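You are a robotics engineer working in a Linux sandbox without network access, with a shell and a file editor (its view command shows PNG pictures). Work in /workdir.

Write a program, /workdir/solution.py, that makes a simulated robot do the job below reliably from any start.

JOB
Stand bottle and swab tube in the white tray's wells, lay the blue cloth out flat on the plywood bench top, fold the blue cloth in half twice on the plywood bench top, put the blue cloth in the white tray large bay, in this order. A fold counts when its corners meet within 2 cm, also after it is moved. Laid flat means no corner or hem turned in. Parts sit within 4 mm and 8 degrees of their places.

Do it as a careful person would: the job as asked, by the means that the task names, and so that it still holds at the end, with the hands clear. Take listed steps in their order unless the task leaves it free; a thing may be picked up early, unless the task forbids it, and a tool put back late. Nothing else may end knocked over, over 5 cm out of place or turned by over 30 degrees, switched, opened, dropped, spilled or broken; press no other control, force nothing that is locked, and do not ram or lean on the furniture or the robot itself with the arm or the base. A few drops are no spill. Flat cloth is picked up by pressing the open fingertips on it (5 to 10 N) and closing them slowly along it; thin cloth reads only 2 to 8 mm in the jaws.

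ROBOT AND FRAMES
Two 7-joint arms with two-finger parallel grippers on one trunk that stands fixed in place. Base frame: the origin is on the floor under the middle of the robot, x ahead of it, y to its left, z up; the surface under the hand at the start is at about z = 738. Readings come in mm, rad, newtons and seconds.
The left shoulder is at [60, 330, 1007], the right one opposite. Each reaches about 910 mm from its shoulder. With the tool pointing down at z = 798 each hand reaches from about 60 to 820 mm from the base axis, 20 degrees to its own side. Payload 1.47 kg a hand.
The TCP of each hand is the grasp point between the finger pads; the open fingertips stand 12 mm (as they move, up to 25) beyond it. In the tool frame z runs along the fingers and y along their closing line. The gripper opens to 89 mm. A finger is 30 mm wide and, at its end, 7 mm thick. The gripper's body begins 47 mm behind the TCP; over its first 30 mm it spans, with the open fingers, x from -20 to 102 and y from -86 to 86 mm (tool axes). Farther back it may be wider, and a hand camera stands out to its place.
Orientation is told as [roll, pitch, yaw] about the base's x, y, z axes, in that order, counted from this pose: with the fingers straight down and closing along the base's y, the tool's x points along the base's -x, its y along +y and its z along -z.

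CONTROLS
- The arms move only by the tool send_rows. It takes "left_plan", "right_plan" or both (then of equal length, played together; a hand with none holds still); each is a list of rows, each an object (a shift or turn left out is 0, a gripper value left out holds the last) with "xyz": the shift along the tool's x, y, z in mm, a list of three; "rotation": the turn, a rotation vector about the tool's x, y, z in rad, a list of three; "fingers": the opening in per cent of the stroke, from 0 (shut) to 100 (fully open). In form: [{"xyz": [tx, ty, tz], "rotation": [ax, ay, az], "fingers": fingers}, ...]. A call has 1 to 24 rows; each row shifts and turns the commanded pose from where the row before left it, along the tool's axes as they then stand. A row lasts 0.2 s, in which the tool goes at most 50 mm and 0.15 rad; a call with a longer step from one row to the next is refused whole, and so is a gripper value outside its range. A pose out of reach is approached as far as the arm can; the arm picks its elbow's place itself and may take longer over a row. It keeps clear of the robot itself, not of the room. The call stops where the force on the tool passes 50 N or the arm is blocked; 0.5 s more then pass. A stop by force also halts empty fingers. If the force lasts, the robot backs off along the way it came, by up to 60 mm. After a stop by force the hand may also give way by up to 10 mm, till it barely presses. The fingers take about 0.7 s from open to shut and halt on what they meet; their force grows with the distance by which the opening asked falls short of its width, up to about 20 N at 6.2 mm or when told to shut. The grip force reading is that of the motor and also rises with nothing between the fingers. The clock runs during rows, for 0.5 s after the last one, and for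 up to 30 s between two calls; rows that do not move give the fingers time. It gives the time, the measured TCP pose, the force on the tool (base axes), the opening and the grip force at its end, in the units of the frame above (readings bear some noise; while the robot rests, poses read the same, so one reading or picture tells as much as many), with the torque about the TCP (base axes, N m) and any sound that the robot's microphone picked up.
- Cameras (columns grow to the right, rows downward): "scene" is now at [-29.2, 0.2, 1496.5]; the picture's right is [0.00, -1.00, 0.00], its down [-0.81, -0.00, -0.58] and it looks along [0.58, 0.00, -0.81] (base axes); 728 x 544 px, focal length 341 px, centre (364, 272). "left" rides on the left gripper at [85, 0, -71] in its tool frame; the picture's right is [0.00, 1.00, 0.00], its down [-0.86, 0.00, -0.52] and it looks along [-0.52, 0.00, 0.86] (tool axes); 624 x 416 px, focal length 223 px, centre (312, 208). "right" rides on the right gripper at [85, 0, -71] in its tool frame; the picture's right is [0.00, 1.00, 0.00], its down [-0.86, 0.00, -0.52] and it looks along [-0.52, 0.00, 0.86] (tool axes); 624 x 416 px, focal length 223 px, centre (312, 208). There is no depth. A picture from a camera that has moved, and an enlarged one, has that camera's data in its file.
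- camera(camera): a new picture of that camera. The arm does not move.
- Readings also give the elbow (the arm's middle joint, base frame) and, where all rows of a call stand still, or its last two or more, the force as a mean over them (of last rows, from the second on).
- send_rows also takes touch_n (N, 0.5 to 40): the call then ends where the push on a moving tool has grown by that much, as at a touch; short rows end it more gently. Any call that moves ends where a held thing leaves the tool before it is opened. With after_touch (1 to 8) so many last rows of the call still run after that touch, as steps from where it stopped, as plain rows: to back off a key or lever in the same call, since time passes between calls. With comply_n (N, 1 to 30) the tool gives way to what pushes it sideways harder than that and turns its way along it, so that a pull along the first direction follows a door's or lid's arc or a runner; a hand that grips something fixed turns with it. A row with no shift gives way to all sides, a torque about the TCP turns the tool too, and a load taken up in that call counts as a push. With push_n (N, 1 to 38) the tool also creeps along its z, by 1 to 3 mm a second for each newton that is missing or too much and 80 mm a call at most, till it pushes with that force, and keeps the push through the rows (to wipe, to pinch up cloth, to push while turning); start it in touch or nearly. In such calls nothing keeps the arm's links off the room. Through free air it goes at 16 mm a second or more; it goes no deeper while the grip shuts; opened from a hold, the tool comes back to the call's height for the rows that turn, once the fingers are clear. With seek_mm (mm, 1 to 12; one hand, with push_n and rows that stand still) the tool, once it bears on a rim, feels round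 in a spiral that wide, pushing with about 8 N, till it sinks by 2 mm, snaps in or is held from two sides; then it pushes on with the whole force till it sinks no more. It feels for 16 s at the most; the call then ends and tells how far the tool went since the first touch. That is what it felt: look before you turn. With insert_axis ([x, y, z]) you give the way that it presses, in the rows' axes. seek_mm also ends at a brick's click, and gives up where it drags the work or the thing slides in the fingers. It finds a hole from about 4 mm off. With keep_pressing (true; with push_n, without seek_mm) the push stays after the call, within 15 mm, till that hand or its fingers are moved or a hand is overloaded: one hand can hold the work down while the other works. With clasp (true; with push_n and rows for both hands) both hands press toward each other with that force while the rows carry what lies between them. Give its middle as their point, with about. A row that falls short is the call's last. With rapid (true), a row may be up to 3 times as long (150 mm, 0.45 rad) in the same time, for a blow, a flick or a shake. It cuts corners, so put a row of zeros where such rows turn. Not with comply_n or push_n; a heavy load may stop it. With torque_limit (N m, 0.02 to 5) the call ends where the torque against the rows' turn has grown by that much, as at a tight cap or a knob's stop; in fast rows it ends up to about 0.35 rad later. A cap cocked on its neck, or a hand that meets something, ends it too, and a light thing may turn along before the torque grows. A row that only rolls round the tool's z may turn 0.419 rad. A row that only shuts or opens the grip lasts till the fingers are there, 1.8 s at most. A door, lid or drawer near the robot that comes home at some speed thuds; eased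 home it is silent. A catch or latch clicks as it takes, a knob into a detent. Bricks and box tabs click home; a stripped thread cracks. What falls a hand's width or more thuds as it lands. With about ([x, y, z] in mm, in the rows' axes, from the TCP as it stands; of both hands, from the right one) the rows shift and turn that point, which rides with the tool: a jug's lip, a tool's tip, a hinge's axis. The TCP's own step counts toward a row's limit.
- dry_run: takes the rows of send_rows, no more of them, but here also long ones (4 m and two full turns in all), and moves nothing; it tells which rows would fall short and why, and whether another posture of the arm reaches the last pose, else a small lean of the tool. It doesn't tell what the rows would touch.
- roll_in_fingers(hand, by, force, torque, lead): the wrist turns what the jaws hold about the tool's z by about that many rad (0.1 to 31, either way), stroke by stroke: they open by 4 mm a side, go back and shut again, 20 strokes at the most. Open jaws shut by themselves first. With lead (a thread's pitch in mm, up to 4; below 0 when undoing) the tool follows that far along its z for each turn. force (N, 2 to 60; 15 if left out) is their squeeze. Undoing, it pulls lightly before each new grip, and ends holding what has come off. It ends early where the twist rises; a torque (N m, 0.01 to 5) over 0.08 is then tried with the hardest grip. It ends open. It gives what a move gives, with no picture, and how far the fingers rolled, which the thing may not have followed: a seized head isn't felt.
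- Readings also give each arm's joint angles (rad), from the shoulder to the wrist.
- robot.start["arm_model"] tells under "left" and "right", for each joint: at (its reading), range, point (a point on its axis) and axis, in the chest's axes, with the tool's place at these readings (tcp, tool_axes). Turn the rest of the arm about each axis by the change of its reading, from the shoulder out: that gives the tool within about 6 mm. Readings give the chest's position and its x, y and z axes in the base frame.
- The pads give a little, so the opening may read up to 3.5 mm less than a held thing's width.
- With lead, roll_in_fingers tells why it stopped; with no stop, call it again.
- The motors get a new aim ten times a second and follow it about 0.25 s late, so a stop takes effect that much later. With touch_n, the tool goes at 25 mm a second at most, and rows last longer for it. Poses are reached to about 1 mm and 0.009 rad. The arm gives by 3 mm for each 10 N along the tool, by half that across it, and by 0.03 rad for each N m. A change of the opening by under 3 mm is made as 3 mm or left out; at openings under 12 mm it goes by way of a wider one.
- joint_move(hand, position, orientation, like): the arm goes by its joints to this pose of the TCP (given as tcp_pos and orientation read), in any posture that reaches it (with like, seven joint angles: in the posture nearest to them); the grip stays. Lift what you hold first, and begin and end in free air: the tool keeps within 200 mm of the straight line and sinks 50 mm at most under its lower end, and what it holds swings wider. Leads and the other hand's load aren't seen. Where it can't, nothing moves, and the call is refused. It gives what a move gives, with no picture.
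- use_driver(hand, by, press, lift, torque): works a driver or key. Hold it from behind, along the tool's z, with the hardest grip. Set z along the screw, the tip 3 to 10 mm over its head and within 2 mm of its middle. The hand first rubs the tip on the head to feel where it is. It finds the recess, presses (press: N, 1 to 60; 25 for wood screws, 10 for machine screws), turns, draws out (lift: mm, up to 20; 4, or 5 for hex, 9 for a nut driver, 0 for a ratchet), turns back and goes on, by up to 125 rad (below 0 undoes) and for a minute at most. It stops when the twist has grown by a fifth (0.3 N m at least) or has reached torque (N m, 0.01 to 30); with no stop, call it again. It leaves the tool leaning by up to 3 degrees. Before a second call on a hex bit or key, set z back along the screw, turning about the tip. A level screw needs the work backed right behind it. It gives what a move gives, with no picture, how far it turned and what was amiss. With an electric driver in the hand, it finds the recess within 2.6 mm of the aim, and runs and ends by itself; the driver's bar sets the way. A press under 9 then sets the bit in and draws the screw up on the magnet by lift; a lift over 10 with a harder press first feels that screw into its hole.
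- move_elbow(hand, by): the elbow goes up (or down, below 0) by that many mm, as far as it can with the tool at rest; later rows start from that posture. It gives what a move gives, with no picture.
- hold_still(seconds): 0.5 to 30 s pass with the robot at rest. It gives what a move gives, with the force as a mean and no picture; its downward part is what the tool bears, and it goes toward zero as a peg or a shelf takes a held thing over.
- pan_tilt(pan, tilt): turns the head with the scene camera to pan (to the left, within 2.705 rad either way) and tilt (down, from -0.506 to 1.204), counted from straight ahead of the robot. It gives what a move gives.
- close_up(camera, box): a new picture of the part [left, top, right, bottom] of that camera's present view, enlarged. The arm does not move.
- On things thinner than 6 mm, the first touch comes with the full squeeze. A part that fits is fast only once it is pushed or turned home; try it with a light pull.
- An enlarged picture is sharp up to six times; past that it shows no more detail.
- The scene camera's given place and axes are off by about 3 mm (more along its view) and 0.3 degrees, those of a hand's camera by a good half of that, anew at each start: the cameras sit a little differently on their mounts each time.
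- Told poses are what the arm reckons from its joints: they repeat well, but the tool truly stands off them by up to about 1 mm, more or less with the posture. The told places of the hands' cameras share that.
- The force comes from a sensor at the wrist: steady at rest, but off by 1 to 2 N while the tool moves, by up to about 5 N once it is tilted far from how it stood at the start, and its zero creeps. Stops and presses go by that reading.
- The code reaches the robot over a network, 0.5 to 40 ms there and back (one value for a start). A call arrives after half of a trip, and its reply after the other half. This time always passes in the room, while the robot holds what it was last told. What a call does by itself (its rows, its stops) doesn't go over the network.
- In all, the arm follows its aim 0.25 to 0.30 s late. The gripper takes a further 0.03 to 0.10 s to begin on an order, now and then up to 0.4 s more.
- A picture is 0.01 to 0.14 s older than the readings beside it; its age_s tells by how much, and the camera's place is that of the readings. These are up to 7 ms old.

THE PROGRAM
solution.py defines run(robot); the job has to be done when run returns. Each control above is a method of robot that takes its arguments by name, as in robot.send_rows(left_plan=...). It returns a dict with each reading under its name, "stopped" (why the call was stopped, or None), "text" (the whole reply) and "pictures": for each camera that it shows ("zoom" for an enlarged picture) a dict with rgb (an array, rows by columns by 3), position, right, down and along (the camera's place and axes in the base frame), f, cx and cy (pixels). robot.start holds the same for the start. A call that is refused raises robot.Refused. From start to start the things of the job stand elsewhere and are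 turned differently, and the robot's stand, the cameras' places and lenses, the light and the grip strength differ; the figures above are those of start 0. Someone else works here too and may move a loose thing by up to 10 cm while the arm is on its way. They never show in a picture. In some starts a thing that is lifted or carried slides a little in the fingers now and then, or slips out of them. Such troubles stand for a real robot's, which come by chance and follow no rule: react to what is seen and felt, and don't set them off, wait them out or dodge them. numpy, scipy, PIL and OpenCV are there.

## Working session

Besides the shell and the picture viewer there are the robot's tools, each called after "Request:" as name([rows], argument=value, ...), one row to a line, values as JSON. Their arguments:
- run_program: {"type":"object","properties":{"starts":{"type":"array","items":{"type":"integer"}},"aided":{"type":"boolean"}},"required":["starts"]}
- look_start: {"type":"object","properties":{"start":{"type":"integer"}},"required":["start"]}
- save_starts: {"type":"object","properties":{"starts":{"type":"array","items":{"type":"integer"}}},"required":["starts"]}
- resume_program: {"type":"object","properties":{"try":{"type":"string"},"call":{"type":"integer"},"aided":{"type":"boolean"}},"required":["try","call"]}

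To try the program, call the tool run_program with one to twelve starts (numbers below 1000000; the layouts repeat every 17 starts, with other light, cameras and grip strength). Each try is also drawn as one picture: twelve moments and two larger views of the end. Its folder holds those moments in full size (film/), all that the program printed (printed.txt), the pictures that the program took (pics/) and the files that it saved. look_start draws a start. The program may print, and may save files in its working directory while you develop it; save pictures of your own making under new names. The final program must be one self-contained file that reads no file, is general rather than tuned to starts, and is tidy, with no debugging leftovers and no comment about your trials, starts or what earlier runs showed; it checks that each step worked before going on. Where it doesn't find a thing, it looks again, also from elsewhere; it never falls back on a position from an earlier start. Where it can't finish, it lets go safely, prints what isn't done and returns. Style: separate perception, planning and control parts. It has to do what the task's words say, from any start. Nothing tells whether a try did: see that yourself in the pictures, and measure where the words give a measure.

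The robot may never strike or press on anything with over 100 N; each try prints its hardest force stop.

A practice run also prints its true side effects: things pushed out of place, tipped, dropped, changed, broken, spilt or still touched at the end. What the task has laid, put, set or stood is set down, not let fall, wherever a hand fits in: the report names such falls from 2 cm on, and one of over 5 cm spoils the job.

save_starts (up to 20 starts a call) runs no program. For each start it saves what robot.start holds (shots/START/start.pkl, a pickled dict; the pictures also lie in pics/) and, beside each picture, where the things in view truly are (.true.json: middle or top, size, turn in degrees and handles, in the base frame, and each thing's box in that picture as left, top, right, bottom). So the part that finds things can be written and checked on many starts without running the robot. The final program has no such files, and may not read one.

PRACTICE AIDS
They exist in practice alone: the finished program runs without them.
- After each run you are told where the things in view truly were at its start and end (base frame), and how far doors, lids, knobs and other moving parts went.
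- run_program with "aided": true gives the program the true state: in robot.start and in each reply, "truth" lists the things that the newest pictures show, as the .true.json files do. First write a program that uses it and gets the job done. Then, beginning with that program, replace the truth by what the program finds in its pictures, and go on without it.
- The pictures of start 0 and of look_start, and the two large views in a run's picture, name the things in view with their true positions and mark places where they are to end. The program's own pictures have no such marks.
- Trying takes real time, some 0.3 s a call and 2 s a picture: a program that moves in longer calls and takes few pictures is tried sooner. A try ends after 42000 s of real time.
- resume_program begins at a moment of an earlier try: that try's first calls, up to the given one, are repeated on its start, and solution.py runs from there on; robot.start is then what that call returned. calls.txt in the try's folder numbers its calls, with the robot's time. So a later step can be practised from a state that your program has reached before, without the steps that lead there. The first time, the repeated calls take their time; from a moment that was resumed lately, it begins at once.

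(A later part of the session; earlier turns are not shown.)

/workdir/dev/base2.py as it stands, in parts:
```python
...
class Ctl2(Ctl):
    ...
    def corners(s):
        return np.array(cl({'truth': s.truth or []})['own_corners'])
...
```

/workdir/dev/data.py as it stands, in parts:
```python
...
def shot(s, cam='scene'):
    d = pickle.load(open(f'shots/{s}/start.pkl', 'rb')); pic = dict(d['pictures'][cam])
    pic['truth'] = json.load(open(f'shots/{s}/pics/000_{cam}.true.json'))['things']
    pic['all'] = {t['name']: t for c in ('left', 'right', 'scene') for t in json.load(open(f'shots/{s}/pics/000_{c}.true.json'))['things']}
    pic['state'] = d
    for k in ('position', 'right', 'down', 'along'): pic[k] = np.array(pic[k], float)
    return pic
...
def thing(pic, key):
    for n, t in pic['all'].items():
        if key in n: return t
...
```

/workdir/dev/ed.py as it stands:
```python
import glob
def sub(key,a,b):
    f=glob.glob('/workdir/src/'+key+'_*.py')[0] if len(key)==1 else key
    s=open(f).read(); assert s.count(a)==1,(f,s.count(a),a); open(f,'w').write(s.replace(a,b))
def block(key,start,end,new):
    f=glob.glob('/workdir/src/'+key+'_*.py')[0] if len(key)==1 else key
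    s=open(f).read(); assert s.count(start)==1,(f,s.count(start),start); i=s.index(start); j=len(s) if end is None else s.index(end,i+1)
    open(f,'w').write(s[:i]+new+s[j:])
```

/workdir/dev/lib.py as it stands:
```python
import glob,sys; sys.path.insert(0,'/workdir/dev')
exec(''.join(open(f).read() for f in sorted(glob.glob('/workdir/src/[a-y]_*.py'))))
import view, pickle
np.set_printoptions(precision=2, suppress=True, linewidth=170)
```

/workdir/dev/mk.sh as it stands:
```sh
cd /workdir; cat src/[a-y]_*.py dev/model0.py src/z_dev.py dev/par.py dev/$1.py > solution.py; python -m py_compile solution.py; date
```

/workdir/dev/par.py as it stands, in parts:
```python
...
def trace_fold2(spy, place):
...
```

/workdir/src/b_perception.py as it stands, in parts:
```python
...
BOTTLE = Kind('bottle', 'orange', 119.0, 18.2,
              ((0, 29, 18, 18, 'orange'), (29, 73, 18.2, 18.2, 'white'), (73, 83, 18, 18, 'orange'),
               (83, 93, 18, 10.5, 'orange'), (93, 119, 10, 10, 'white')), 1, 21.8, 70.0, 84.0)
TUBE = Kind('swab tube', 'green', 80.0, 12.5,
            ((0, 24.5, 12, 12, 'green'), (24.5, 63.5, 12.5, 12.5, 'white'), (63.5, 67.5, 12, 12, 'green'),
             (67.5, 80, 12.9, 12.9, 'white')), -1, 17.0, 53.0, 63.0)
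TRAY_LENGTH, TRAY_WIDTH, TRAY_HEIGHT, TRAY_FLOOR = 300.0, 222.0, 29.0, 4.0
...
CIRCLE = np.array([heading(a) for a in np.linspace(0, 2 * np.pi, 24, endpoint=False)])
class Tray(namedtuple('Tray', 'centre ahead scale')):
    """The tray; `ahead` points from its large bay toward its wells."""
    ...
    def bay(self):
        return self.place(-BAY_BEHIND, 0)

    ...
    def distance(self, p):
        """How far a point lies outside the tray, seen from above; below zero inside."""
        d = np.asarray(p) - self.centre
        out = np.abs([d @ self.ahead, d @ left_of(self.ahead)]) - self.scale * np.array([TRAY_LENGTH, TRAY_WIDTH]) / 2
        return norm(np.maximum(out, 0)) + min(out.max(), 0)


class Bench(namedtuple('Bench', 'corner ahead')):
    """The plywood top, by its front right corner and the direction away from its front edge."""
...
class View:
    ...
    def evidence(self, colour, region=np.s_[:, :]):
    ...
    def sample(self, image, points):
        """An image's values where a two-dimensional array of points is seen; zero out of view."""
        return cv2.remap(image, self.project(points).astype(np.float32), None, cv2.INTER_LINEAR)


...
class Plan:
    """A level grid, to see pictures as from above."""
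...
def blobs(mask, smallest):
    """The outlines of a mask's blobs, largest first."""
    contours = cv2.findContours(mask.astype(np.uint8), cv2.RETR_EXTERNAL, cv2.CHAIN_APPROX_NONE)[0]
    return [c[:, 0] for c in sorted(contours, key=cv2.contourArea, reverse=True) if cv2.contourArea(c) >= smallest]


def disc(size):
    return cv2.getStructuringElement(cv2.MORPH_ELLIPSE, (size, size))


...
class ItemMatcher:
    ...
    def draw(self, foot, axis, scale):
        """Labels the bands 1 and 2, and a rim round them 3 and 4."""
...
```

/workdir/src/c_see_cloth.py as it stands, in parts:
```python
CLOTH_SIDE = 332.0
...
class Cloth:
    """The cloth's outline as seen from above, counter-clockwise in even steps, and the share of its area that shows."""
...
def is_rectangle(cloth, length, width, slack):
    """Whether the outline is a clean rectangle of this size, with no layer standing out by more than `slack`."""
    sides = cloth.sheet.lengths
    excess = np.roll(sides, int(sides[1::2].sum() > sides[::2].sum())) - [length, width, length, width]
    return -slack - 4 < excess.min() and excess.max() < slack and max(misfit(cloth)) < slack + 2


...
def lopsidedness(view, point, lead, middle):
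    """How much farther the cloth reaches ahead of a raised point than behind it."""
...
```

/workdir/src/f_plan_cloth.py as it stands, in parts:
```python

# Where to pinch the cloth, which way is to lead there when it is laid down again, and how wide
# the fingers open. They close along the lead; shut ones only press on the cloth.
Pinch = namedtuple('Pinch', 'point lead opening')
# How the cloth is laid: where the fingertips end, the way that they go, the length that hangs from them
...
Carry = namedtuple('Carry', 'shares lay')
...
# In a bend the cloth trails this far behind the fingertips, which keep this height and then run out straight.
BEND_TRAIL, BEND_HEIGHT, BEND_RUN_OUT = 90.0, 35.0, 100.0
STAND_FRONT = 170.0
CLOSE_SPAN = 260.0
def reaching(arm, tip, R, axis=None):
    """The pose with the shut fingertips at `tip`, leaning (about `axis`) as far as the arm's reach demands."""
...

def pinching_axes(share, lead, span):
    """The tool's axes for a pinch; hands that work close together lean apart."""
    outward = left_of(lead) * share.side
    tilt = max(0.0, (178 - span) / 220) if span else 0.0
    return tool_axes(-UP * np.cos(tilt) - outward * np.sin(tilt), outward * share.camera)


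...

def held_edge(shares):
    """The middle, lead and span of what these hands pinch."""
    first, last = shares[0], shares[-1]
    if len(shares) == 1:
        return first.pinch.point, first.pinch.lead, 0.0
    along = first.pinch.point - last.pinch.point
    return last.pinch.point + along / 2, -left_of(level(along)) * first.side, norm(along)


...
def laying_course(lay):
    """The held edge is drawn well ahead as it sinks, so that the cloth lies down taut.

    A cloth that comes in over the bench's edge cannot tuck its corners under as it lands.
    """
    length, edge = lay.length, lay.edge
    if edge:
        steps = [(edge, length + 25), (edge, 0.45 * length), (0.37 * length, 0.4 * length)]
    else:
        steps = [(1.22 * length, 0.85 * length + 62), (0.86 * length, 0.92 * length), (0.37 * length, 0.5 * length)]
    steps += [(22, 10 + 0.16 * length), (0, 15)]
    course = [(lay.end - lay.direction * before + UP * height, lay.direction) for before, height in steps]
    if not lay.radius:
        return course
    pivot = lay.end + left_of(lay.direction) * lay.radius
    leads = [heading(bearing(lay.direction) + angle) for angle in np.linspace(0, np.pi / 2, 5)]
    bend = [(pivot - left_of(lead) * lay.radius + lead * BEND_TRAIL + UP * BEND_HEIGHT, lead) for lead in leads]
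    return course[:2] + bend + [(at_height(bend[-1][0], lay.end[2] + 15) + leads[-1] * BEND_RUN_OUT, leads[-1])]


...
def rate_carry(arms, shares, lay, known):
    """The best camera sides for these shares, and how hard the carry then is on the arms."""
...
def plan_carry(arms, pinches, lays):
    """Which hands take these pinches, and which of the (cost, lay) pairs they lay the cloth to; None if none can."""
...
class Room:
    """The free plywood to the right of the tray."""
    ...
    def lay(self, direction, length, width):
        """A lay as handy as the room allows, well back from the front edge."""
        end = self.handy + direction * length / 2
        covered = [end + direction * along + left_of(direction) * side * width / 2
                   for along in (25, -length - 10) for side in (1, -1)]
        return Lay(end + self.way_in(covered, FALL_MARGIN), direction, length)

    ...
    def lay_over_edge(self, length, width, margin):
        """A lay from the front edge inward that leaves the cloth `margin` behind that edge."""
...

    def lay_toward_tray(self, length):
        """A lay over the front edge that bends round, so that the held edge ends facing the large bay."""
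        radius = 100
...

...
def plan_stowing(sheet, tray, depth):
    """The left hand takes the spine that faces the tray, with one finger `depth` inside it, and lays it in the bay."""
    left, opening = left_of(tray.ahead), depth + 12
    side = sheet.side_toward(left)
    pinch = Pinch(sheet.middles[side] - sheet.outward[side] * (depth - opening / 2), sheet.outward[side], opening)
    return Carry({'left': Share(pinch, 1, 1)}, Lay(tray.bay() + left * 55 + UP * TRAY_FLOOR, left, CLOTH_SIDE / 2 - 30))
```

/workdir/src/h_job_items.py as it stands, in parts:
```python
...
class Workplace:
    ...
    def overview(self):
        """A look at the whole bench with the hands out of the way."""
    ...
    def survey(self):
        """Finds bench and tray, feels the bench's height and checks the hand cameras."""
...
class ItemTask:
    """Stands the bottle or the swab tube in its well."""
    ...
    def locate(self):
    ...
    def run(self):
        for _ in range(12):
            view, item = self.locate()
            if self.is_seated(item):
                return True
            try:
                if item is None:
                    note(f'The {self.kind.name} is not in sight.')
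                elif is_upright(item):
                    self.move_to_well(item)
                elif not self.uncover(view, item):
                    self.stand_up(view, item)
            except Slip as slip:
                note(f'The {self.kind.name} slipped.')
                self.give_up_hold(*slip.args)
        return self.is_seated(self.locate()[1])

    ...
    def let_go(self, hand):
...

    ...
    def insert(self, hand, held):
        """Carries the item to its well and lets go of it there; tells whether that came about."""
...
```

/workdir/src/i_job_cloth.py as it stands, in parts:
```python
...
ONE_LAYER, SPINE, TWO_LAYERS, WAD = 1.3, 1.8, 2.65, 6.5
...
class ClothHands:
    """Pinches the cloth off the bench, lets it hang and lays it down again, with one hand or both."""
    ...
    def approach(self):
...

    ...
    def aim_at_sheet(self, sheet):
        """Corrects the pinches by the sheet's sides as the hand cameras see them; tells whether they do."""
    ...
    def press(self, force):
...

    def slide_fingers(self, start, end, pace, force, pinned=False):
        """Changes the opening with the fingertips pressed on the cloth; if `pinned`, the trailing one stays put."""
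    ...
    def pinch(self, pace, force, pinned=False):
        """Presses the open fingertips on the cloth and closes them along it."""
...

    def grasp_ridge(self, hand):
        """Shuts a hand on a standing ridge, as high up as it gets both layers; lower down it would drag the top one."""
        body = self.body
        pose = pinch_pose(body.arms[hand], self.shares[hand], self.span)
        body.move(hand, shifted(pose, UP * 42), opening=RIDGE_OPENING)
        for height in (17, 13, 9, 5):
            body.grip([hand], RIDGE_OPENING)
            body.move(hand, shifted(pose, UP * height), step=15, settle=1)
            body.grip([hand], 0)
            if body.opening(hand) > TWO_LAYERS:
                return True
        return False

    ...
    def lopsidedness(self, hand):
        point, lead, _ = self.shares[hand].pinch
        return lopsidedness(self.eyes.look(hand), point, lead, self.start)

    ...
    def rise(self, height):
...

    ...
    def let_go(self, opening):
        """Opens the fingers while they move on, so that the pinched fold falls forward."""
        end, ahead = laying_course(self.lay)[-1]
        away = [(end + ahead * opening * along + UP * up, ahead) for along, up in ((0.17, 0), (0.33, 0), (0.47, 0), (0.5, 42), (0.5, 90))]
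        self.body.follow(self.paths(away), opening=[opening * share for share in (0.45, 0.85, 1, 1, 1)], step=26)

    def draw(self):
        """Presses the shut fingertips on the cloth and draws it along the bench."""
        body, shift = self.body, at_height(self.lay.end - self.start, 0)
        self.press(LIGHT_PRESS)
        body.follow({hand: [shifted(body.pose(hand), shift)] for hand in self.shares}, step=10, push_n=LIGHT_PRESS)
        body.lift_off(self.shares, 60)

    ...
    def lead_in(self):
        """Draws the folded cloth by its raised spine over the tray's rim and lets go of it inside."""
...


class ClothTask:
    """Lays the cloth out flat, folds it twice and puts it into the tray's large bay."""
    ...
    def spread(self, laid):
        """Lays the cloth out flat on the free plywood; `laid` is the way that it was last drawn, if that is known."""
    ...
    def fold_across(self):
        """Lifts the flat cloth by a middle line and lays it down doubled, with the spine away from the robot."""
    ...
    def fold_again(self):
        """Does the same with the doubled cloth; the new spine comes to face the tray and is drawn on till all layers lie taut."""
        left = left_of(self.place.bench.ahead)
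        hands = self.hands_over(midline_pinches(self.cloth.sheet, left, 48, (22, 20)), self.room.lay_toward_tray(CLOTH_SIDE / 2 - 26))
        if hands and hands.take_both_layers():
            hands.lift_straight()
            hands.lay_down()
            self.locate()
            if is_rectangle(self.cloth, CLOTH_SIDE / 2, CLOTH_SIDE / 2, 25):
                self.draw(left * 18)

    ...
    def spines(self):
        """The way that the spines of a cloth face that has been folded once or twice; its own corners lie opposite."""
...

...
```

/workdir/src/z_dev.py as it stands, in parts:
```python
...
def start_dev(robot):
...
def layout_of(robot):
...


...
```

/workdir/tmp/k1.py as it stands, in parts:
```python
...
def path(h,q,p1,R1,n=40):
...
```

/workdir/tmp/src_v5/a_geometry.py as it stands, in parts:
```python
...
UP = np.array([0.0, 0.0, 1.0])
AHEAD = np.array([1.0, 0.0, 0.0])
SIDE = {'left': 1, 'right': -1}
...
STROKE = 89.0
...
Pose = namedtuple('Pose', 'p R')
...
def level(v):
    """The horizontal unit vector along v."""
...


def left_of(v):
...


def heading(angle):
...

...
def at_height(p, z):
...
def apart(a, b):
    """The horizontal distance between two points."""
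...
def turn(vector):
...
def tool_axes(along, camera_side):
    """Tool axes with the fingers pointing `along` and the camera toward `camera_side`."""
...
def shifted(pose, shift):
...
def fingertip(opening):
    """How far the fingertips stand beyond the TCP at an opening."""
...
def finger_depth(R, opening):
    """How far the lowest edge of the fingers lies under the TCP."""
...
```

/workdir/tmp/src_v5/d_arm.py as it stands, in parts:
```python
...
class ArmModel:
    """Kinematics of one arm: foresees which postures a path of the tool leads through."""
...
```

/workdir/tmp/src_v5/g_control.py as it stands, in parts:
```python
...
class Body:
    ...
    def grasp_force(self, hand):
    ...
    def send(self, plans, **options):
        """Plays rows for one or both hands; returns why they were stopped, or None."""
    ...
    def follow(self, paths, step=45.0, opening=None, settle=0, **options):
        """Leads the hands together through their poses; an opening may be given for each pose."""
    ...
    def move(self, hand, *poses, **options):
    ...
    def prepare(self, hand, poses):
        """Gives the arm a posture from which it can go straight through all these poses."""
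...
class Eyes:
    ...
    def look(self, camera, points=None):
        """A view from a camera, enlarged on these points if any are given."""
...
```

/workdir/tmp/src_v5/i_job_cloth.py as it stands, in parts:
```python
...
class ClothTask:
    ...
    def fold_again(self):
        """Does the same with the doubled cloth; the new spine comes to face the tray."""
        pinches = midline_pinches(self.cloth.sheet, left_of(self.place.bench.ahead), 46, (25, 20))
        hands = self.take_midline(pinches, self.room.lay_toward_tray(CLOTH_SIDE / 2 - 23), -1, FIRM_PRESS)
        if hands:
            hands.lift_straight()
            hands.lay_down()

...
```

```bash
cd /workdir; cat dev/x23.py dev/x24.py; for r in 063 064 065 066 067; do ls -d runs/${r}_*; head -c 900 runs/${r}_*/printed.txt; echo; done
```

```text
def run(robot):
    spy, place = resume_dev(robot); task = ClothTask(place); ahead = place.bench.ahead; body = place.body
    spy.layer = np.array(LAYERS)
    trace_fold2(spy, place)
    def show(lead):
        p = body.pose('left'); tip = p.p + p.R[:, 2] * 25
        spy.tag = '_s'; place.eyes.look('right'); spy.tag = ''
        q = np.array(spy.thing('cloth')['own_corners'])[np.argsort(spy.layer)] - tip
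        log('course h%.0f' % (tip[2] - body.table), *['(%.0f %.0f %.0f)' % (-v @ lead, v @ left_of(lead), -v[2]) for v in q], body.opening('left'))
    plain = ClothHands.carry
    def carry(self, course, step):
        for c in course[-1:] if len(course) == 4 else course:
            plain(self, course if len(course) == 4 else [c], step); show(c[1])
    ClothHands.carry = carry
    task.locate(); task.fold_again(); task.locate()
    print(*[l[6:] for l in open('log.txt') if '>> reach' in l or '>> offsets' in l or '>> course' in l])
def probe(spy, place):
    body = place.body
    def width():
        spy.tag = '_t'; place.eyes.look('left'); spy.tag = ''; o = np.array(spy.thing('cloth')['own_corners']); top = spy.layer > 0.5
        return np.array([apart(*o[top]), apart(*o[~top])])
    def grasp_ridge(self):
        poses = {hand: pinch_pose(body.arms[hand], share, self.span) for hand, share in self.shares.items()}
        w0 = width(); print('W', w0.round(), end=' ')
        for h in (18, 16, 14, 12, 10, 8, 6):
            body.follow({hand: [shifted(pose, UP * 40)] * (h == 18) + [shifted(pose, UP * h)] for hand, pose in poses.items()}, step=15, opening=RIDGE_OPENING, settle=1)
            body.grip(self.shares, 0); print('h%d: %.1f' % (h, body.opening(*self.shares)), (w0 - width()).round(), end='; ')
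            body.grip(self.shares, RIDGE_OPENING)
        raise Failure('probed')
    ClothHands.grasp_ridge = grasp_ridge
def run(robot):
    spy, place = resume_dev(robot); task = ClothTask(place)
    spy.layer = np.array(LAYERS); probe(spy, place)
    task.locate()
    try: task.fold_again()
    except Failure: pass
runs/063_start36
53 fold2 o 2.8 e-0 O 2.0 2.8 G2=21 27 G2=21 reach before top [-166.  169.] bottom [-169.  166.] [48.0, 48.4]
 reach pinch top [-164.  167.] bottom [-167.  163.] [48.0, 2.8]
 reach ridge top [-148.  149.] bottom [-151.  145.] [48.0, 2.8]
 reach grasped top [-148.  149.] bottom [-151.  145.] [2.0, 2.8]
 offsets (16 -14 0) (18 -7 2) (9 -4 3)
 offsets (16 -14 0) (18 -7 3) (9 -4 3)


runs/064_start36
53 fold2 o 2.8 e-0 O 3.2 2.8 26 G2=14 reach before top [-166.  169.] bottom [-169.  166.] [48.0, 48.4]
 reach pinch top [-164.  167.] bottom [-167.  163.] [48.0, 2.8]
 reach ridge top [-145.  147.] bottom [-148.  144.] [48.0, 2.8]
 reach grasped top [-125.  131.] bottom [-130.  131.] [3.2, 2.8]
 course h184 (-5 28 146) (2 25 148) (11 25 149) (15 28 142) 3.2
 course h184 (5 26 145) (11 23 147) (20 25 149) (24 29 139) 3.2
 course h165 (1 26 145) (3 24 147) (12 25 149) (15 28 140) 3.2
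 course h64 (-1 26 146) (6 24 148) (15 26 150) (19 29 141) 3.2
 course h35 (115 33 35) (125 27 35) (126 30 31) (123 31 31) 3.2
 course h35 (113 37 35) (122 31 35) (124 34 31) (120 35 31) 3.2
 course h36 (113 37 36) (122 31 36) (123 34 32) (120 36 32) 3.2
 course h35 (114 37 35) (123 30 35) (123 33 31) (120 34 31) 3.2
 course h35 (113 38 35) (123 30 35) (123 33 31) (119 34 31) 3.2
 course h16 (124 29 16) (135 2
runs/065_start36
53 fold2 o 2.8 e-1 W [286. 285.] h18: 3.2 [28. 29.]; h16: 3.2 [29. 30.]; h14: 3.2 [29. 29.]; h12: 3.2 [32. 30.]; h10: 3.2 [37. 32.]; h8: 3.6 [48. 36.]; h6: 3.2 [73. 70.]; 
runs/066_start2
50 fold2 o 4.0 e-2 W [286. 278.] h18: 2.9 [33. 19.]; h16: 3.2 [34. 22.]; h14: 3.2 [34. 22.]; h12: 3.2 [35. 24.]; h10: 3.2 [40. 27.]; h8: 3.2 [53. 30.]; h6: 3.6 [64. 33.]; 
runs/067_start2
50 fold2 o 4.0 e3 O 2.9 4.0 26 G2=16 D 26 G2=16 stow o 4.0 27 G3=19 reach before top [-167.  170.] bottom [-175.  156.] [48.1, 48.1]
 reach pinch top [-163.  167.] bottom [-171.  152.] [48.1, 4.0]
 reach ridge top [-143.  143.] bottom [-151.  127.] [48.1, 4.0]
 reach grasped top [-129.  125.] bottom [-147.  127.] [2.9, 4.0]
 offsets (8 2 1) (15 1 6) (1 4 3)
 offsets (8 2 1) (15 1 6) (1 4 3)
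 stowing pinched (8 2 1) (15 0 6) (-4 1 5)
 stowing in (7 -0 1) (14 -4 7) (-5 -7 5)
 offsets (7 -0 1) (14 -4 7) (-5 -6 5)
```

```bash
cd /workdir; cp -r src tmp/src_v6; python - <<'E'
import sys; sys.path.insert(0,'dev')
from ed import *
sub('f',"""# Where to pinch the cloth, which way is to lead there when it is laid down again, and how wide
# the fingers open. They close along the lead; shut ones only press on the cloth.
Pinch = namedtuple('Pinch', 'point lead opening')""","""# Where to pinch the cloth, which way is to lead there when it is laid down again, how wide the
# fingers open and how far they point back. They close along the lead; shut ones only press on the cloth.
Pinch = namedtuple('Pinch', 'point lead opening slant', defaults=(0.0,))""")
sub('f',"""BEND_TRAIL, BEND_HEIGHT, BEND_RUN_OUT = 90.0, 35.0, 100.0
""","""# The fingers point back there, since layers that kink sharply round them shift against each other.
BEND_TRAIL, BEND_HEIGHT, BEND_RUN_OUT, BEND_SLANT = 90.0, 35.0, 100.0, 0.5
""")
block('f',"def pinching_axes","def held_edge",'''def pinching_axes(share, lead, span, slant):
    """The tool's axes for a pinch; hands that work close together lean apart."""
    outward = left_of(lead) * share.side
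    tilt = max(0.0, (178 - span) / 220) if span else 0.0
    return turn(left_of(lead) * slant) @ tool_axes(-UP * np.cos(tilt) - outward * np.sin(tilt), outward * share.camera)


def pinch_pose(arm, share, span):
    """The fingers on the cloth."""
    point, lead, opening, slant = share.pinch
    R = pinching_axes(share, lead, span, slant)
    R = reaching(arm, point, R, R[:, 1] if opening else None).R
    return Pose(at_height(point - R[:, 2] * fingertip(opening), point[2] + finger_depth(R, opening)), R)


def holding_pose(arm, share, span, middle, lead, slant=0.0):
    """A hand's pose when the held edge has this middle and faces `lead`; near the trunk the fingers point back."""
    back = turn(left_of(AHEAD) * np.clip((310 - middle[0]) / 300, 0, 0.45))
    return reaching(arm, middle + left_of(lead) * share.side * span / 2, back @ pinching_axes(share, lead, span, slant),
                    left_of(lead) if 0 < span < CLOSE_SPAN else None)


''')
sub('f',"""UP * BEND_HEIGHT, lead) for lead in leads]
    return course[:2] + bend + [(at_height(bend[-1][0], lay.end[2] + 15) + leads[-1] * BEND_RUN_OUT, leads[-1])]""","""UP * BEND_HEIGHT, lead) for lead in leads]
    end = at_height(bend[-1][0], lay.end[2] + 15) + leads[-1] * BEND_RUN_OUT, leads[-1]
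    return course[:1] + [(*step, BEND_SLANT) for step in (course[1], *bend, end)]""")
sub('i',"""        end, ahead = laying_course(self.lay)[-1]
        away = [(end + ahead * opening * along + UP * up, ahead) for along, up in ((0.17, 0), (0.33, 0), (0.47, 0), (0.5, 42), (0.5, 90))]
""","""        end, ahead, *slant = laying_course(self.lay)[-1]
        way = opening * (ahead + UP * np.tan(sum(slant)))
        away = [(end + way * along + UP * up, ahead, *slant) for along, up in ((0.17, 0), (0.33, 0), (0.47, 0), (0.5, 42), (0.5, 90))]
""")
sub('i',"point, lead, _ = self.shares[hand].pinch\n        return lopsidedness(self.eyes.look(hand), point, lead, self.start)","pinch = self.shares[hand].pinch\n        return lopsidedness(self.eyes.look(hand), pinch.point, pinch.lead, self.start)")
sub('i',"if body.opening(hand) > TWO_LAYERS:","if TWO_LAYERS < body.opening(hand) < WAD:")
sub('i',"""            self.locate()
            if is_rectangle(self.cloth, CLOTH_SIDE / 2, CLOTH_SIDE / 2, 25):
                self.draw(left * 18)
""","")
sub('i',"the new spine comes to face the tray and is drawn on till all layers lie taut.","the new spine comes to face the tray.")
sub('f',"tray.bay() + left * 55","tray.bay() + left * 62")
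E
grep -n "pinching_axes\|holding_pose" src/*.py | cut -c1-140; cat > tmp/t1.py <<'E'
exec(open('dev/lib.py').read()); exec(open('dev/model0.py').read())
import data
for s in range(17):
    pic=data.shot(s); st=pic['state']; b=data.thing(pic,'bench'); bay=data.thing(pic,'large bay')
    arms={h:ArmModel(h,st['arm_model'][h],np.array(st['chest position'],float)) for h in SIDE}
    ahead=heading(np.radians(b['yaw']+90)); left=left_of(ahead); bench=Bench(np.array(b['top'])-400*ahead-600*left,ahead)
    tray=Tray(at_height(np.array(bay['top'])+37*ahead,b['top'][2]),ahead,1.0); room=Room(arms,bench,tray)
    l1=room.lay_over_edge(144,332,80); mid=l1.end+ahead*(22-83)
    pin=[Pinch(mid-ahead*(61-48),left,48),Pinch(mid+ahead*(63+48),left,48)]; lay=room.lay_toward_tray(140); out=[]
    for sl in (0,0.5):
        BEND_SLANT=sl
        c=plan_carry(arms,pin,[(0,lay)])
        if c is None: out.append(None); continue
        ps=[holding_pose(arms[h],sh,124,*laying_course(lay)[-1]) for h,sh in c.shares.items()]
        out.append(('%.1f'%rate_carry(arms,c.shares,lay,{})[0],list(c.shares)[0][0],['%.2f'%-(p.R[:,2]@left) for p in ps]))
    print(s,out,round(tray.distance(laying_course(lay)[-1][0])))
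E
python tmp/t1.py
```

```text
src/f_plan_cloth.py:38:def pinching_axes(share, lead, span, slant):
src/f_plan_cloth.py:48:    R = pinching_axes(share, lead, span, slant)
src/f_plan_cloth.py:53:def holding_pose(arm, share, span, middle, lead, slant=0.0):
src/f_plan_cloth.py:56:    return reaching(arm, middle + left_of(lead) * share.side * span / 2, back @ pinching_axes(share, lead, span, slan
src/f_plan_cloth.py:133:                    postures, strain = arm.track(q, [holding_pose(arm, option, span, *step) for step in course])
src/i_job_cloth.py:28:        return {hand: [holding_pose(self.body.arms[hand], share, self.span, *step) for step in course]
0 [('3.9', 'l', ['0.00', '-0.00']), ('3.1', 'l', ['0.47', '0.17'])] 125
1 [('3.5', 'l', ['0.00', '-0.00']), ('2.7', 'l', ['0.47', '0.17'])] 125
2 [('3.9', 'l', ['-0.00', '-0.15']), ('2.6', 'l', ['0.47', '0.02'])] 125
3 [('5.3', 'l', ['0.00', '-0.00']), ('3.3', 'l', ['0.47', '0.25'])] 125
4 [('4.3', 'l', ['0.00', '-0.23']), None] 125
5 [('4.3', 'l', ['0.00', '-0.00']), ('3.0', 'l', ['0.47', '0.02'])] 125
6 [('2.1', 'l', ['0.00', '-0.45']), None] 125
7 [('3.2', 'l', ['-0.00', '-0.38']), None] 125
8 [('2.7', 'l', ['0.00', '-0.00']), ('3.6', 'l', ['0.47', '0.25'])] 125
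9 [('4.6', 'l', ['0.00', '-0.00']), ('2.6', 'l', ['0.47', '0.02'])] 125
10 [('2.9', 'l', ['0.00', '-0.00']), ('2.4', 'l', ['0.47', '0.17'])] 125
11 [('4.0', 'l', ['0.00', '-0.15']), ('2.6', 'l', ['0.47', '0.02'])] 125
12 [('4.0', 'l', ['0.00', '-0.23']), None] 125
13 [('2.3', 'l', ['-0.00', '-0.38']), None] 125
14 [('4.3', 'l', ['0.00', '-0.00']), ('6.9', 'l', ['0.47', '0.17'])] 125
15 [('5.0', 'l', ['0.00', '-0.08']), ('2.9', 'l', ['0.47', '0.02'])] 125
16 [('3.5', 'l', ['0.00', '-0.00']), ('3.3', 'l', ['0.47', '0.25'])] 125
```

```bash
cd /workdir; python - <<'E'
import sys; sys.path.insert(0,'dev')
from ed import *
block('f',"def holding_pose","def held_edge",'''def holding_pose(arm, share, span, middle, lead, left_slant=0.0):
    """A hand's pose when the held edge has this middle and faces `lead`; near the trunk the fingers point back."""
    back = turn(left_of(AHEAD) * np.clip((310 - middle[0]) / 300, 0, 0.45))
    R = back @ pinching_axes(share, lead, span, left_slant * (share.side > 0))
    return reaching(arm, middle + left_of(lead) * share.side * span / 2, R, left_of(lead) if 0 < span < CLOSE_SPAN else None)


''')
sub('f',"# The fingers point back there, since layers that kink sharply round them shift against each other.","# At the open edge the fingers point back, since layers that kink sharply round them shift against each other.")
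block('i',"        end, ahead, *slant = laying_course","    def draw(self):",'''        end, ahead, *slant = laying_course(self.lay)[-1]
        steps = (0.17, 0), (0.33, 0), (0.47, 0), (0.5, 42), (0.5, 90)
        paths = self.paths([(end + ahead * opening * along + UP * up, ahead, *slant) for along, up in steps])
        clear = {hand: [shifted(pose, UP * abs(pose.R[2, 1]) * opening * along) for pose, (along, _) in zip(poses, steps)]
                 for hand, poses in paths.items()}
        self.body.follow(clear if slant else paths, opening=[opening * share for share in (0.45, 0.85, 1, 1, 1)], step=26)

''')
E
python tmp/t1.py | cut -c1-100; cat > dev/x27.py <<'E'
FOLDING_ATTEMPTS = 2
def corner_view(spy, place, cloth):
    body = place.body; sheet = cloth.sheet; ahead = place.bench.ahead
    c = sheet.corners[np.argmin(sheet.corners @ (ahead + left_of(ahead)))]
    pose = Pose(c + ahead * 70 + UP * 110, tool_axes(-UP, -ahead))
    body.prepare('left', [pose]); body.move('left', shifted(pose, UP * 100), pose, opening=80, settle=1)
    spy.tag = '_k'; place.eyes.look('left', c + level(sheet.middle - c) * 25 + CIRCLE * 60); spy.tag = ''
CELLS = [(0.07, 0, 30), (0.07, 4.2, 30), (0.14, 0, 30), (0.1, 0, 22)]
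def run(robot):
    spy, place = start_dev(robot); body = place.body; n = layout_of(robot)
    trace_fold2(spy, place); place.survey()
    for kind in (BOTTLE, TUBE): ItemTask(place, kind).run()
    task = ClothTask(place); task.locate(); left = left_of(place.bench.ahead)
    def offs():
        q = np.array(spy.thing('cloth')['own_corners'])[np.argsort(spy.layer)]; q = q[1:] - q[0]; return np.r_[-q @ left, q @ left_of(left)]
    for attempt in range(2):
        task.spread(task.spines() if attempt else None); task.fold_across(); task.locate()
        if not is_rectangle(task.cloth, 332, 166, 14): continue
        task.fold_again(); task.locate()
        if is_rectangle(task.cloth, 166, 166, 16): break
    else: return
    for k in range(4):
        corner_view(spy, place, task.cloth); before = offs()
        if np.abs(before).max() > 28 or not is_rectangle(task.cloth, 168, 168, 22): break
        slant, shut, depth = CELLS[(n + k) % 4]
        carry = plan_stowing(task.cloth.sheet, place.tray, depth); sh = carry.shares['left']
        sh = sh._replace(pinch=sh.pinch._replace(slant=slant, point=sh.pinch.point + UP * TRAY_FLOOR * (k == 1)))
        lay = carry.lay if k == 0 else carry.lay._replace(end=place.tray.bay() + left * 290 if k == 1 else at_height(sh.pinch.point + left * 60, body.table))
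        hands = ClothHands(place, Carry({'left': sh}, lay))
        print('\n T%d' % k, (slant, shut, depth), end=' ')
        if not (hands.approach() and hands.aim_at_sheet(task.cloth.sheet)): break
        hands.press(7); hands.slide_fingers(hands.opening, 12, 4, 7, True); j = body.opening('left')
        spy.tag = '_w'; place.eyes.look('left'); 
        body.send({'left': [{'xyz': [0, 0, -1.75]}, {'xyz': [0, 0, -0.01]}, {'fingers': 100 * shut / STROKE}]})
        hands.rise(20); place.eyes.look('left'); spy.tag = ''
        print(j, body.opening('left'), body.grasp_force('left'), (offs() - before).round().astype(int), end=' ')
        if k < 2: hands.lead_in()
        else:
            s = at_height(body.pose('left').p, body.table)
            hands.carry([(s + hands.lead * 10 + UP * 25, hands.lead), (s + hands.lead * 30 + UP * 50, hands.lead)] + laying_course(lay)[-1:], 15); hands.let_go(28)
        spy.pending = 0; view = place.overview(); cloth = find_cloth_far(place.eyes.look('scene', lay.end + CIRCLE * 250), body.table + 2)
        task.cloth = cloth; print((offs() - before).round().astype(int), cloth.sheet.lengths.round().astype(int), end=' ')
def find_cloth_far(view, z):
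    plan = Plan((120, -300), (1000, 1100), z, 1.25)
    mask = (view.sample(view.evidence('blue'), plan.points) > 0).astype(np.uint8)
    return Cloth(plan.place(blobs(cv2.morphologyEx(mask, cv2.MORPH_OPEN, disc(3)), 5000)[0]))
plain_run = run
def run(robot):
    try: plain_run(robot)
    except Exception: print(traceback.format_exc()[-300:])
E
sh dev/mk.sh x27
```

```text
0 [('3.9', 'l', ['0.00', '-0.00']), ('5.0', 'l', ['0.47', '-0.00'])] 125
1 [('3.5', 'l', ['0.00', '-0.00']), ('4.6', 'l', ['0.47', '-0.00'])] 125
2 [('3.9', 'l', ['-0.00', '-0.15']), ('4.1', 'l', ['0.47', '-0.15'])] 125
3 [('5.3', 'l', ['0.00', '-0.00']), ('5.5', 'l', ['0.47', '-0.00'])] 125
4 [('4.3', 'l', ['0.00', '-0.23']), ('3.3', 'l', ['0.47', '-0.23'])] 125
5 [('4.3', 'l', ['0.00', '-0.00']), ('5.1', 'l', ['0.47', '-0.00'])] 125
6 [('2.1', 'l', ['0.00', '-0.45']), ('2.6', 'l', ['0.47', '-0.45'])] 125
7 [('3.2', 'l', ['-0.00', '-0.38']), ('3.7', 'l', ['0.47', '-0.38'])] 125
8 [('2.7', 'l', ['0.00', '-0.00']), ('5.0', 'l', ['0.47', '-0.00'])] 125
9 [('4.6', 'l', ['0.00', '-0.00']), ('4.6', 'l', ['0.47', '-0.00'])] 125
10 [('2.9', 'l', ['0.00', '-0.00']), ('3.9', 'l', ['0.47', '-0.00'])] 125
11 [('4.0', 'l', ['0.00', '-0.15']), ('4.3', 'l', ['0.47', '-0.15'])] 125
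12 [('4.0', 'l', ['0.00', '-0.23']), ('3.6', 'l', ['0.47', '-0.23'])] 125
13 [('2.3', 'l', ['-0.00', '-0.38']), ('2.8', 'l', ['0.47', '-0.38'])] 125
14 [('4.3', 'l', ['0.00', '-0.00']), ('5.1', 'l', ['0.47', '-0.00'])] 125
15 [('5.0', 'l', ['0.00', '-0.08']), ('4.3', 'l', ['0.47', '-0.08'])] 125
16 [('3.5', 'l', ['0.00', '-0.00']), ('5.0', 'l', ['0.47', '-0.00'])] 125
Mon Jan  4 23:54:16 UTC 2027
```

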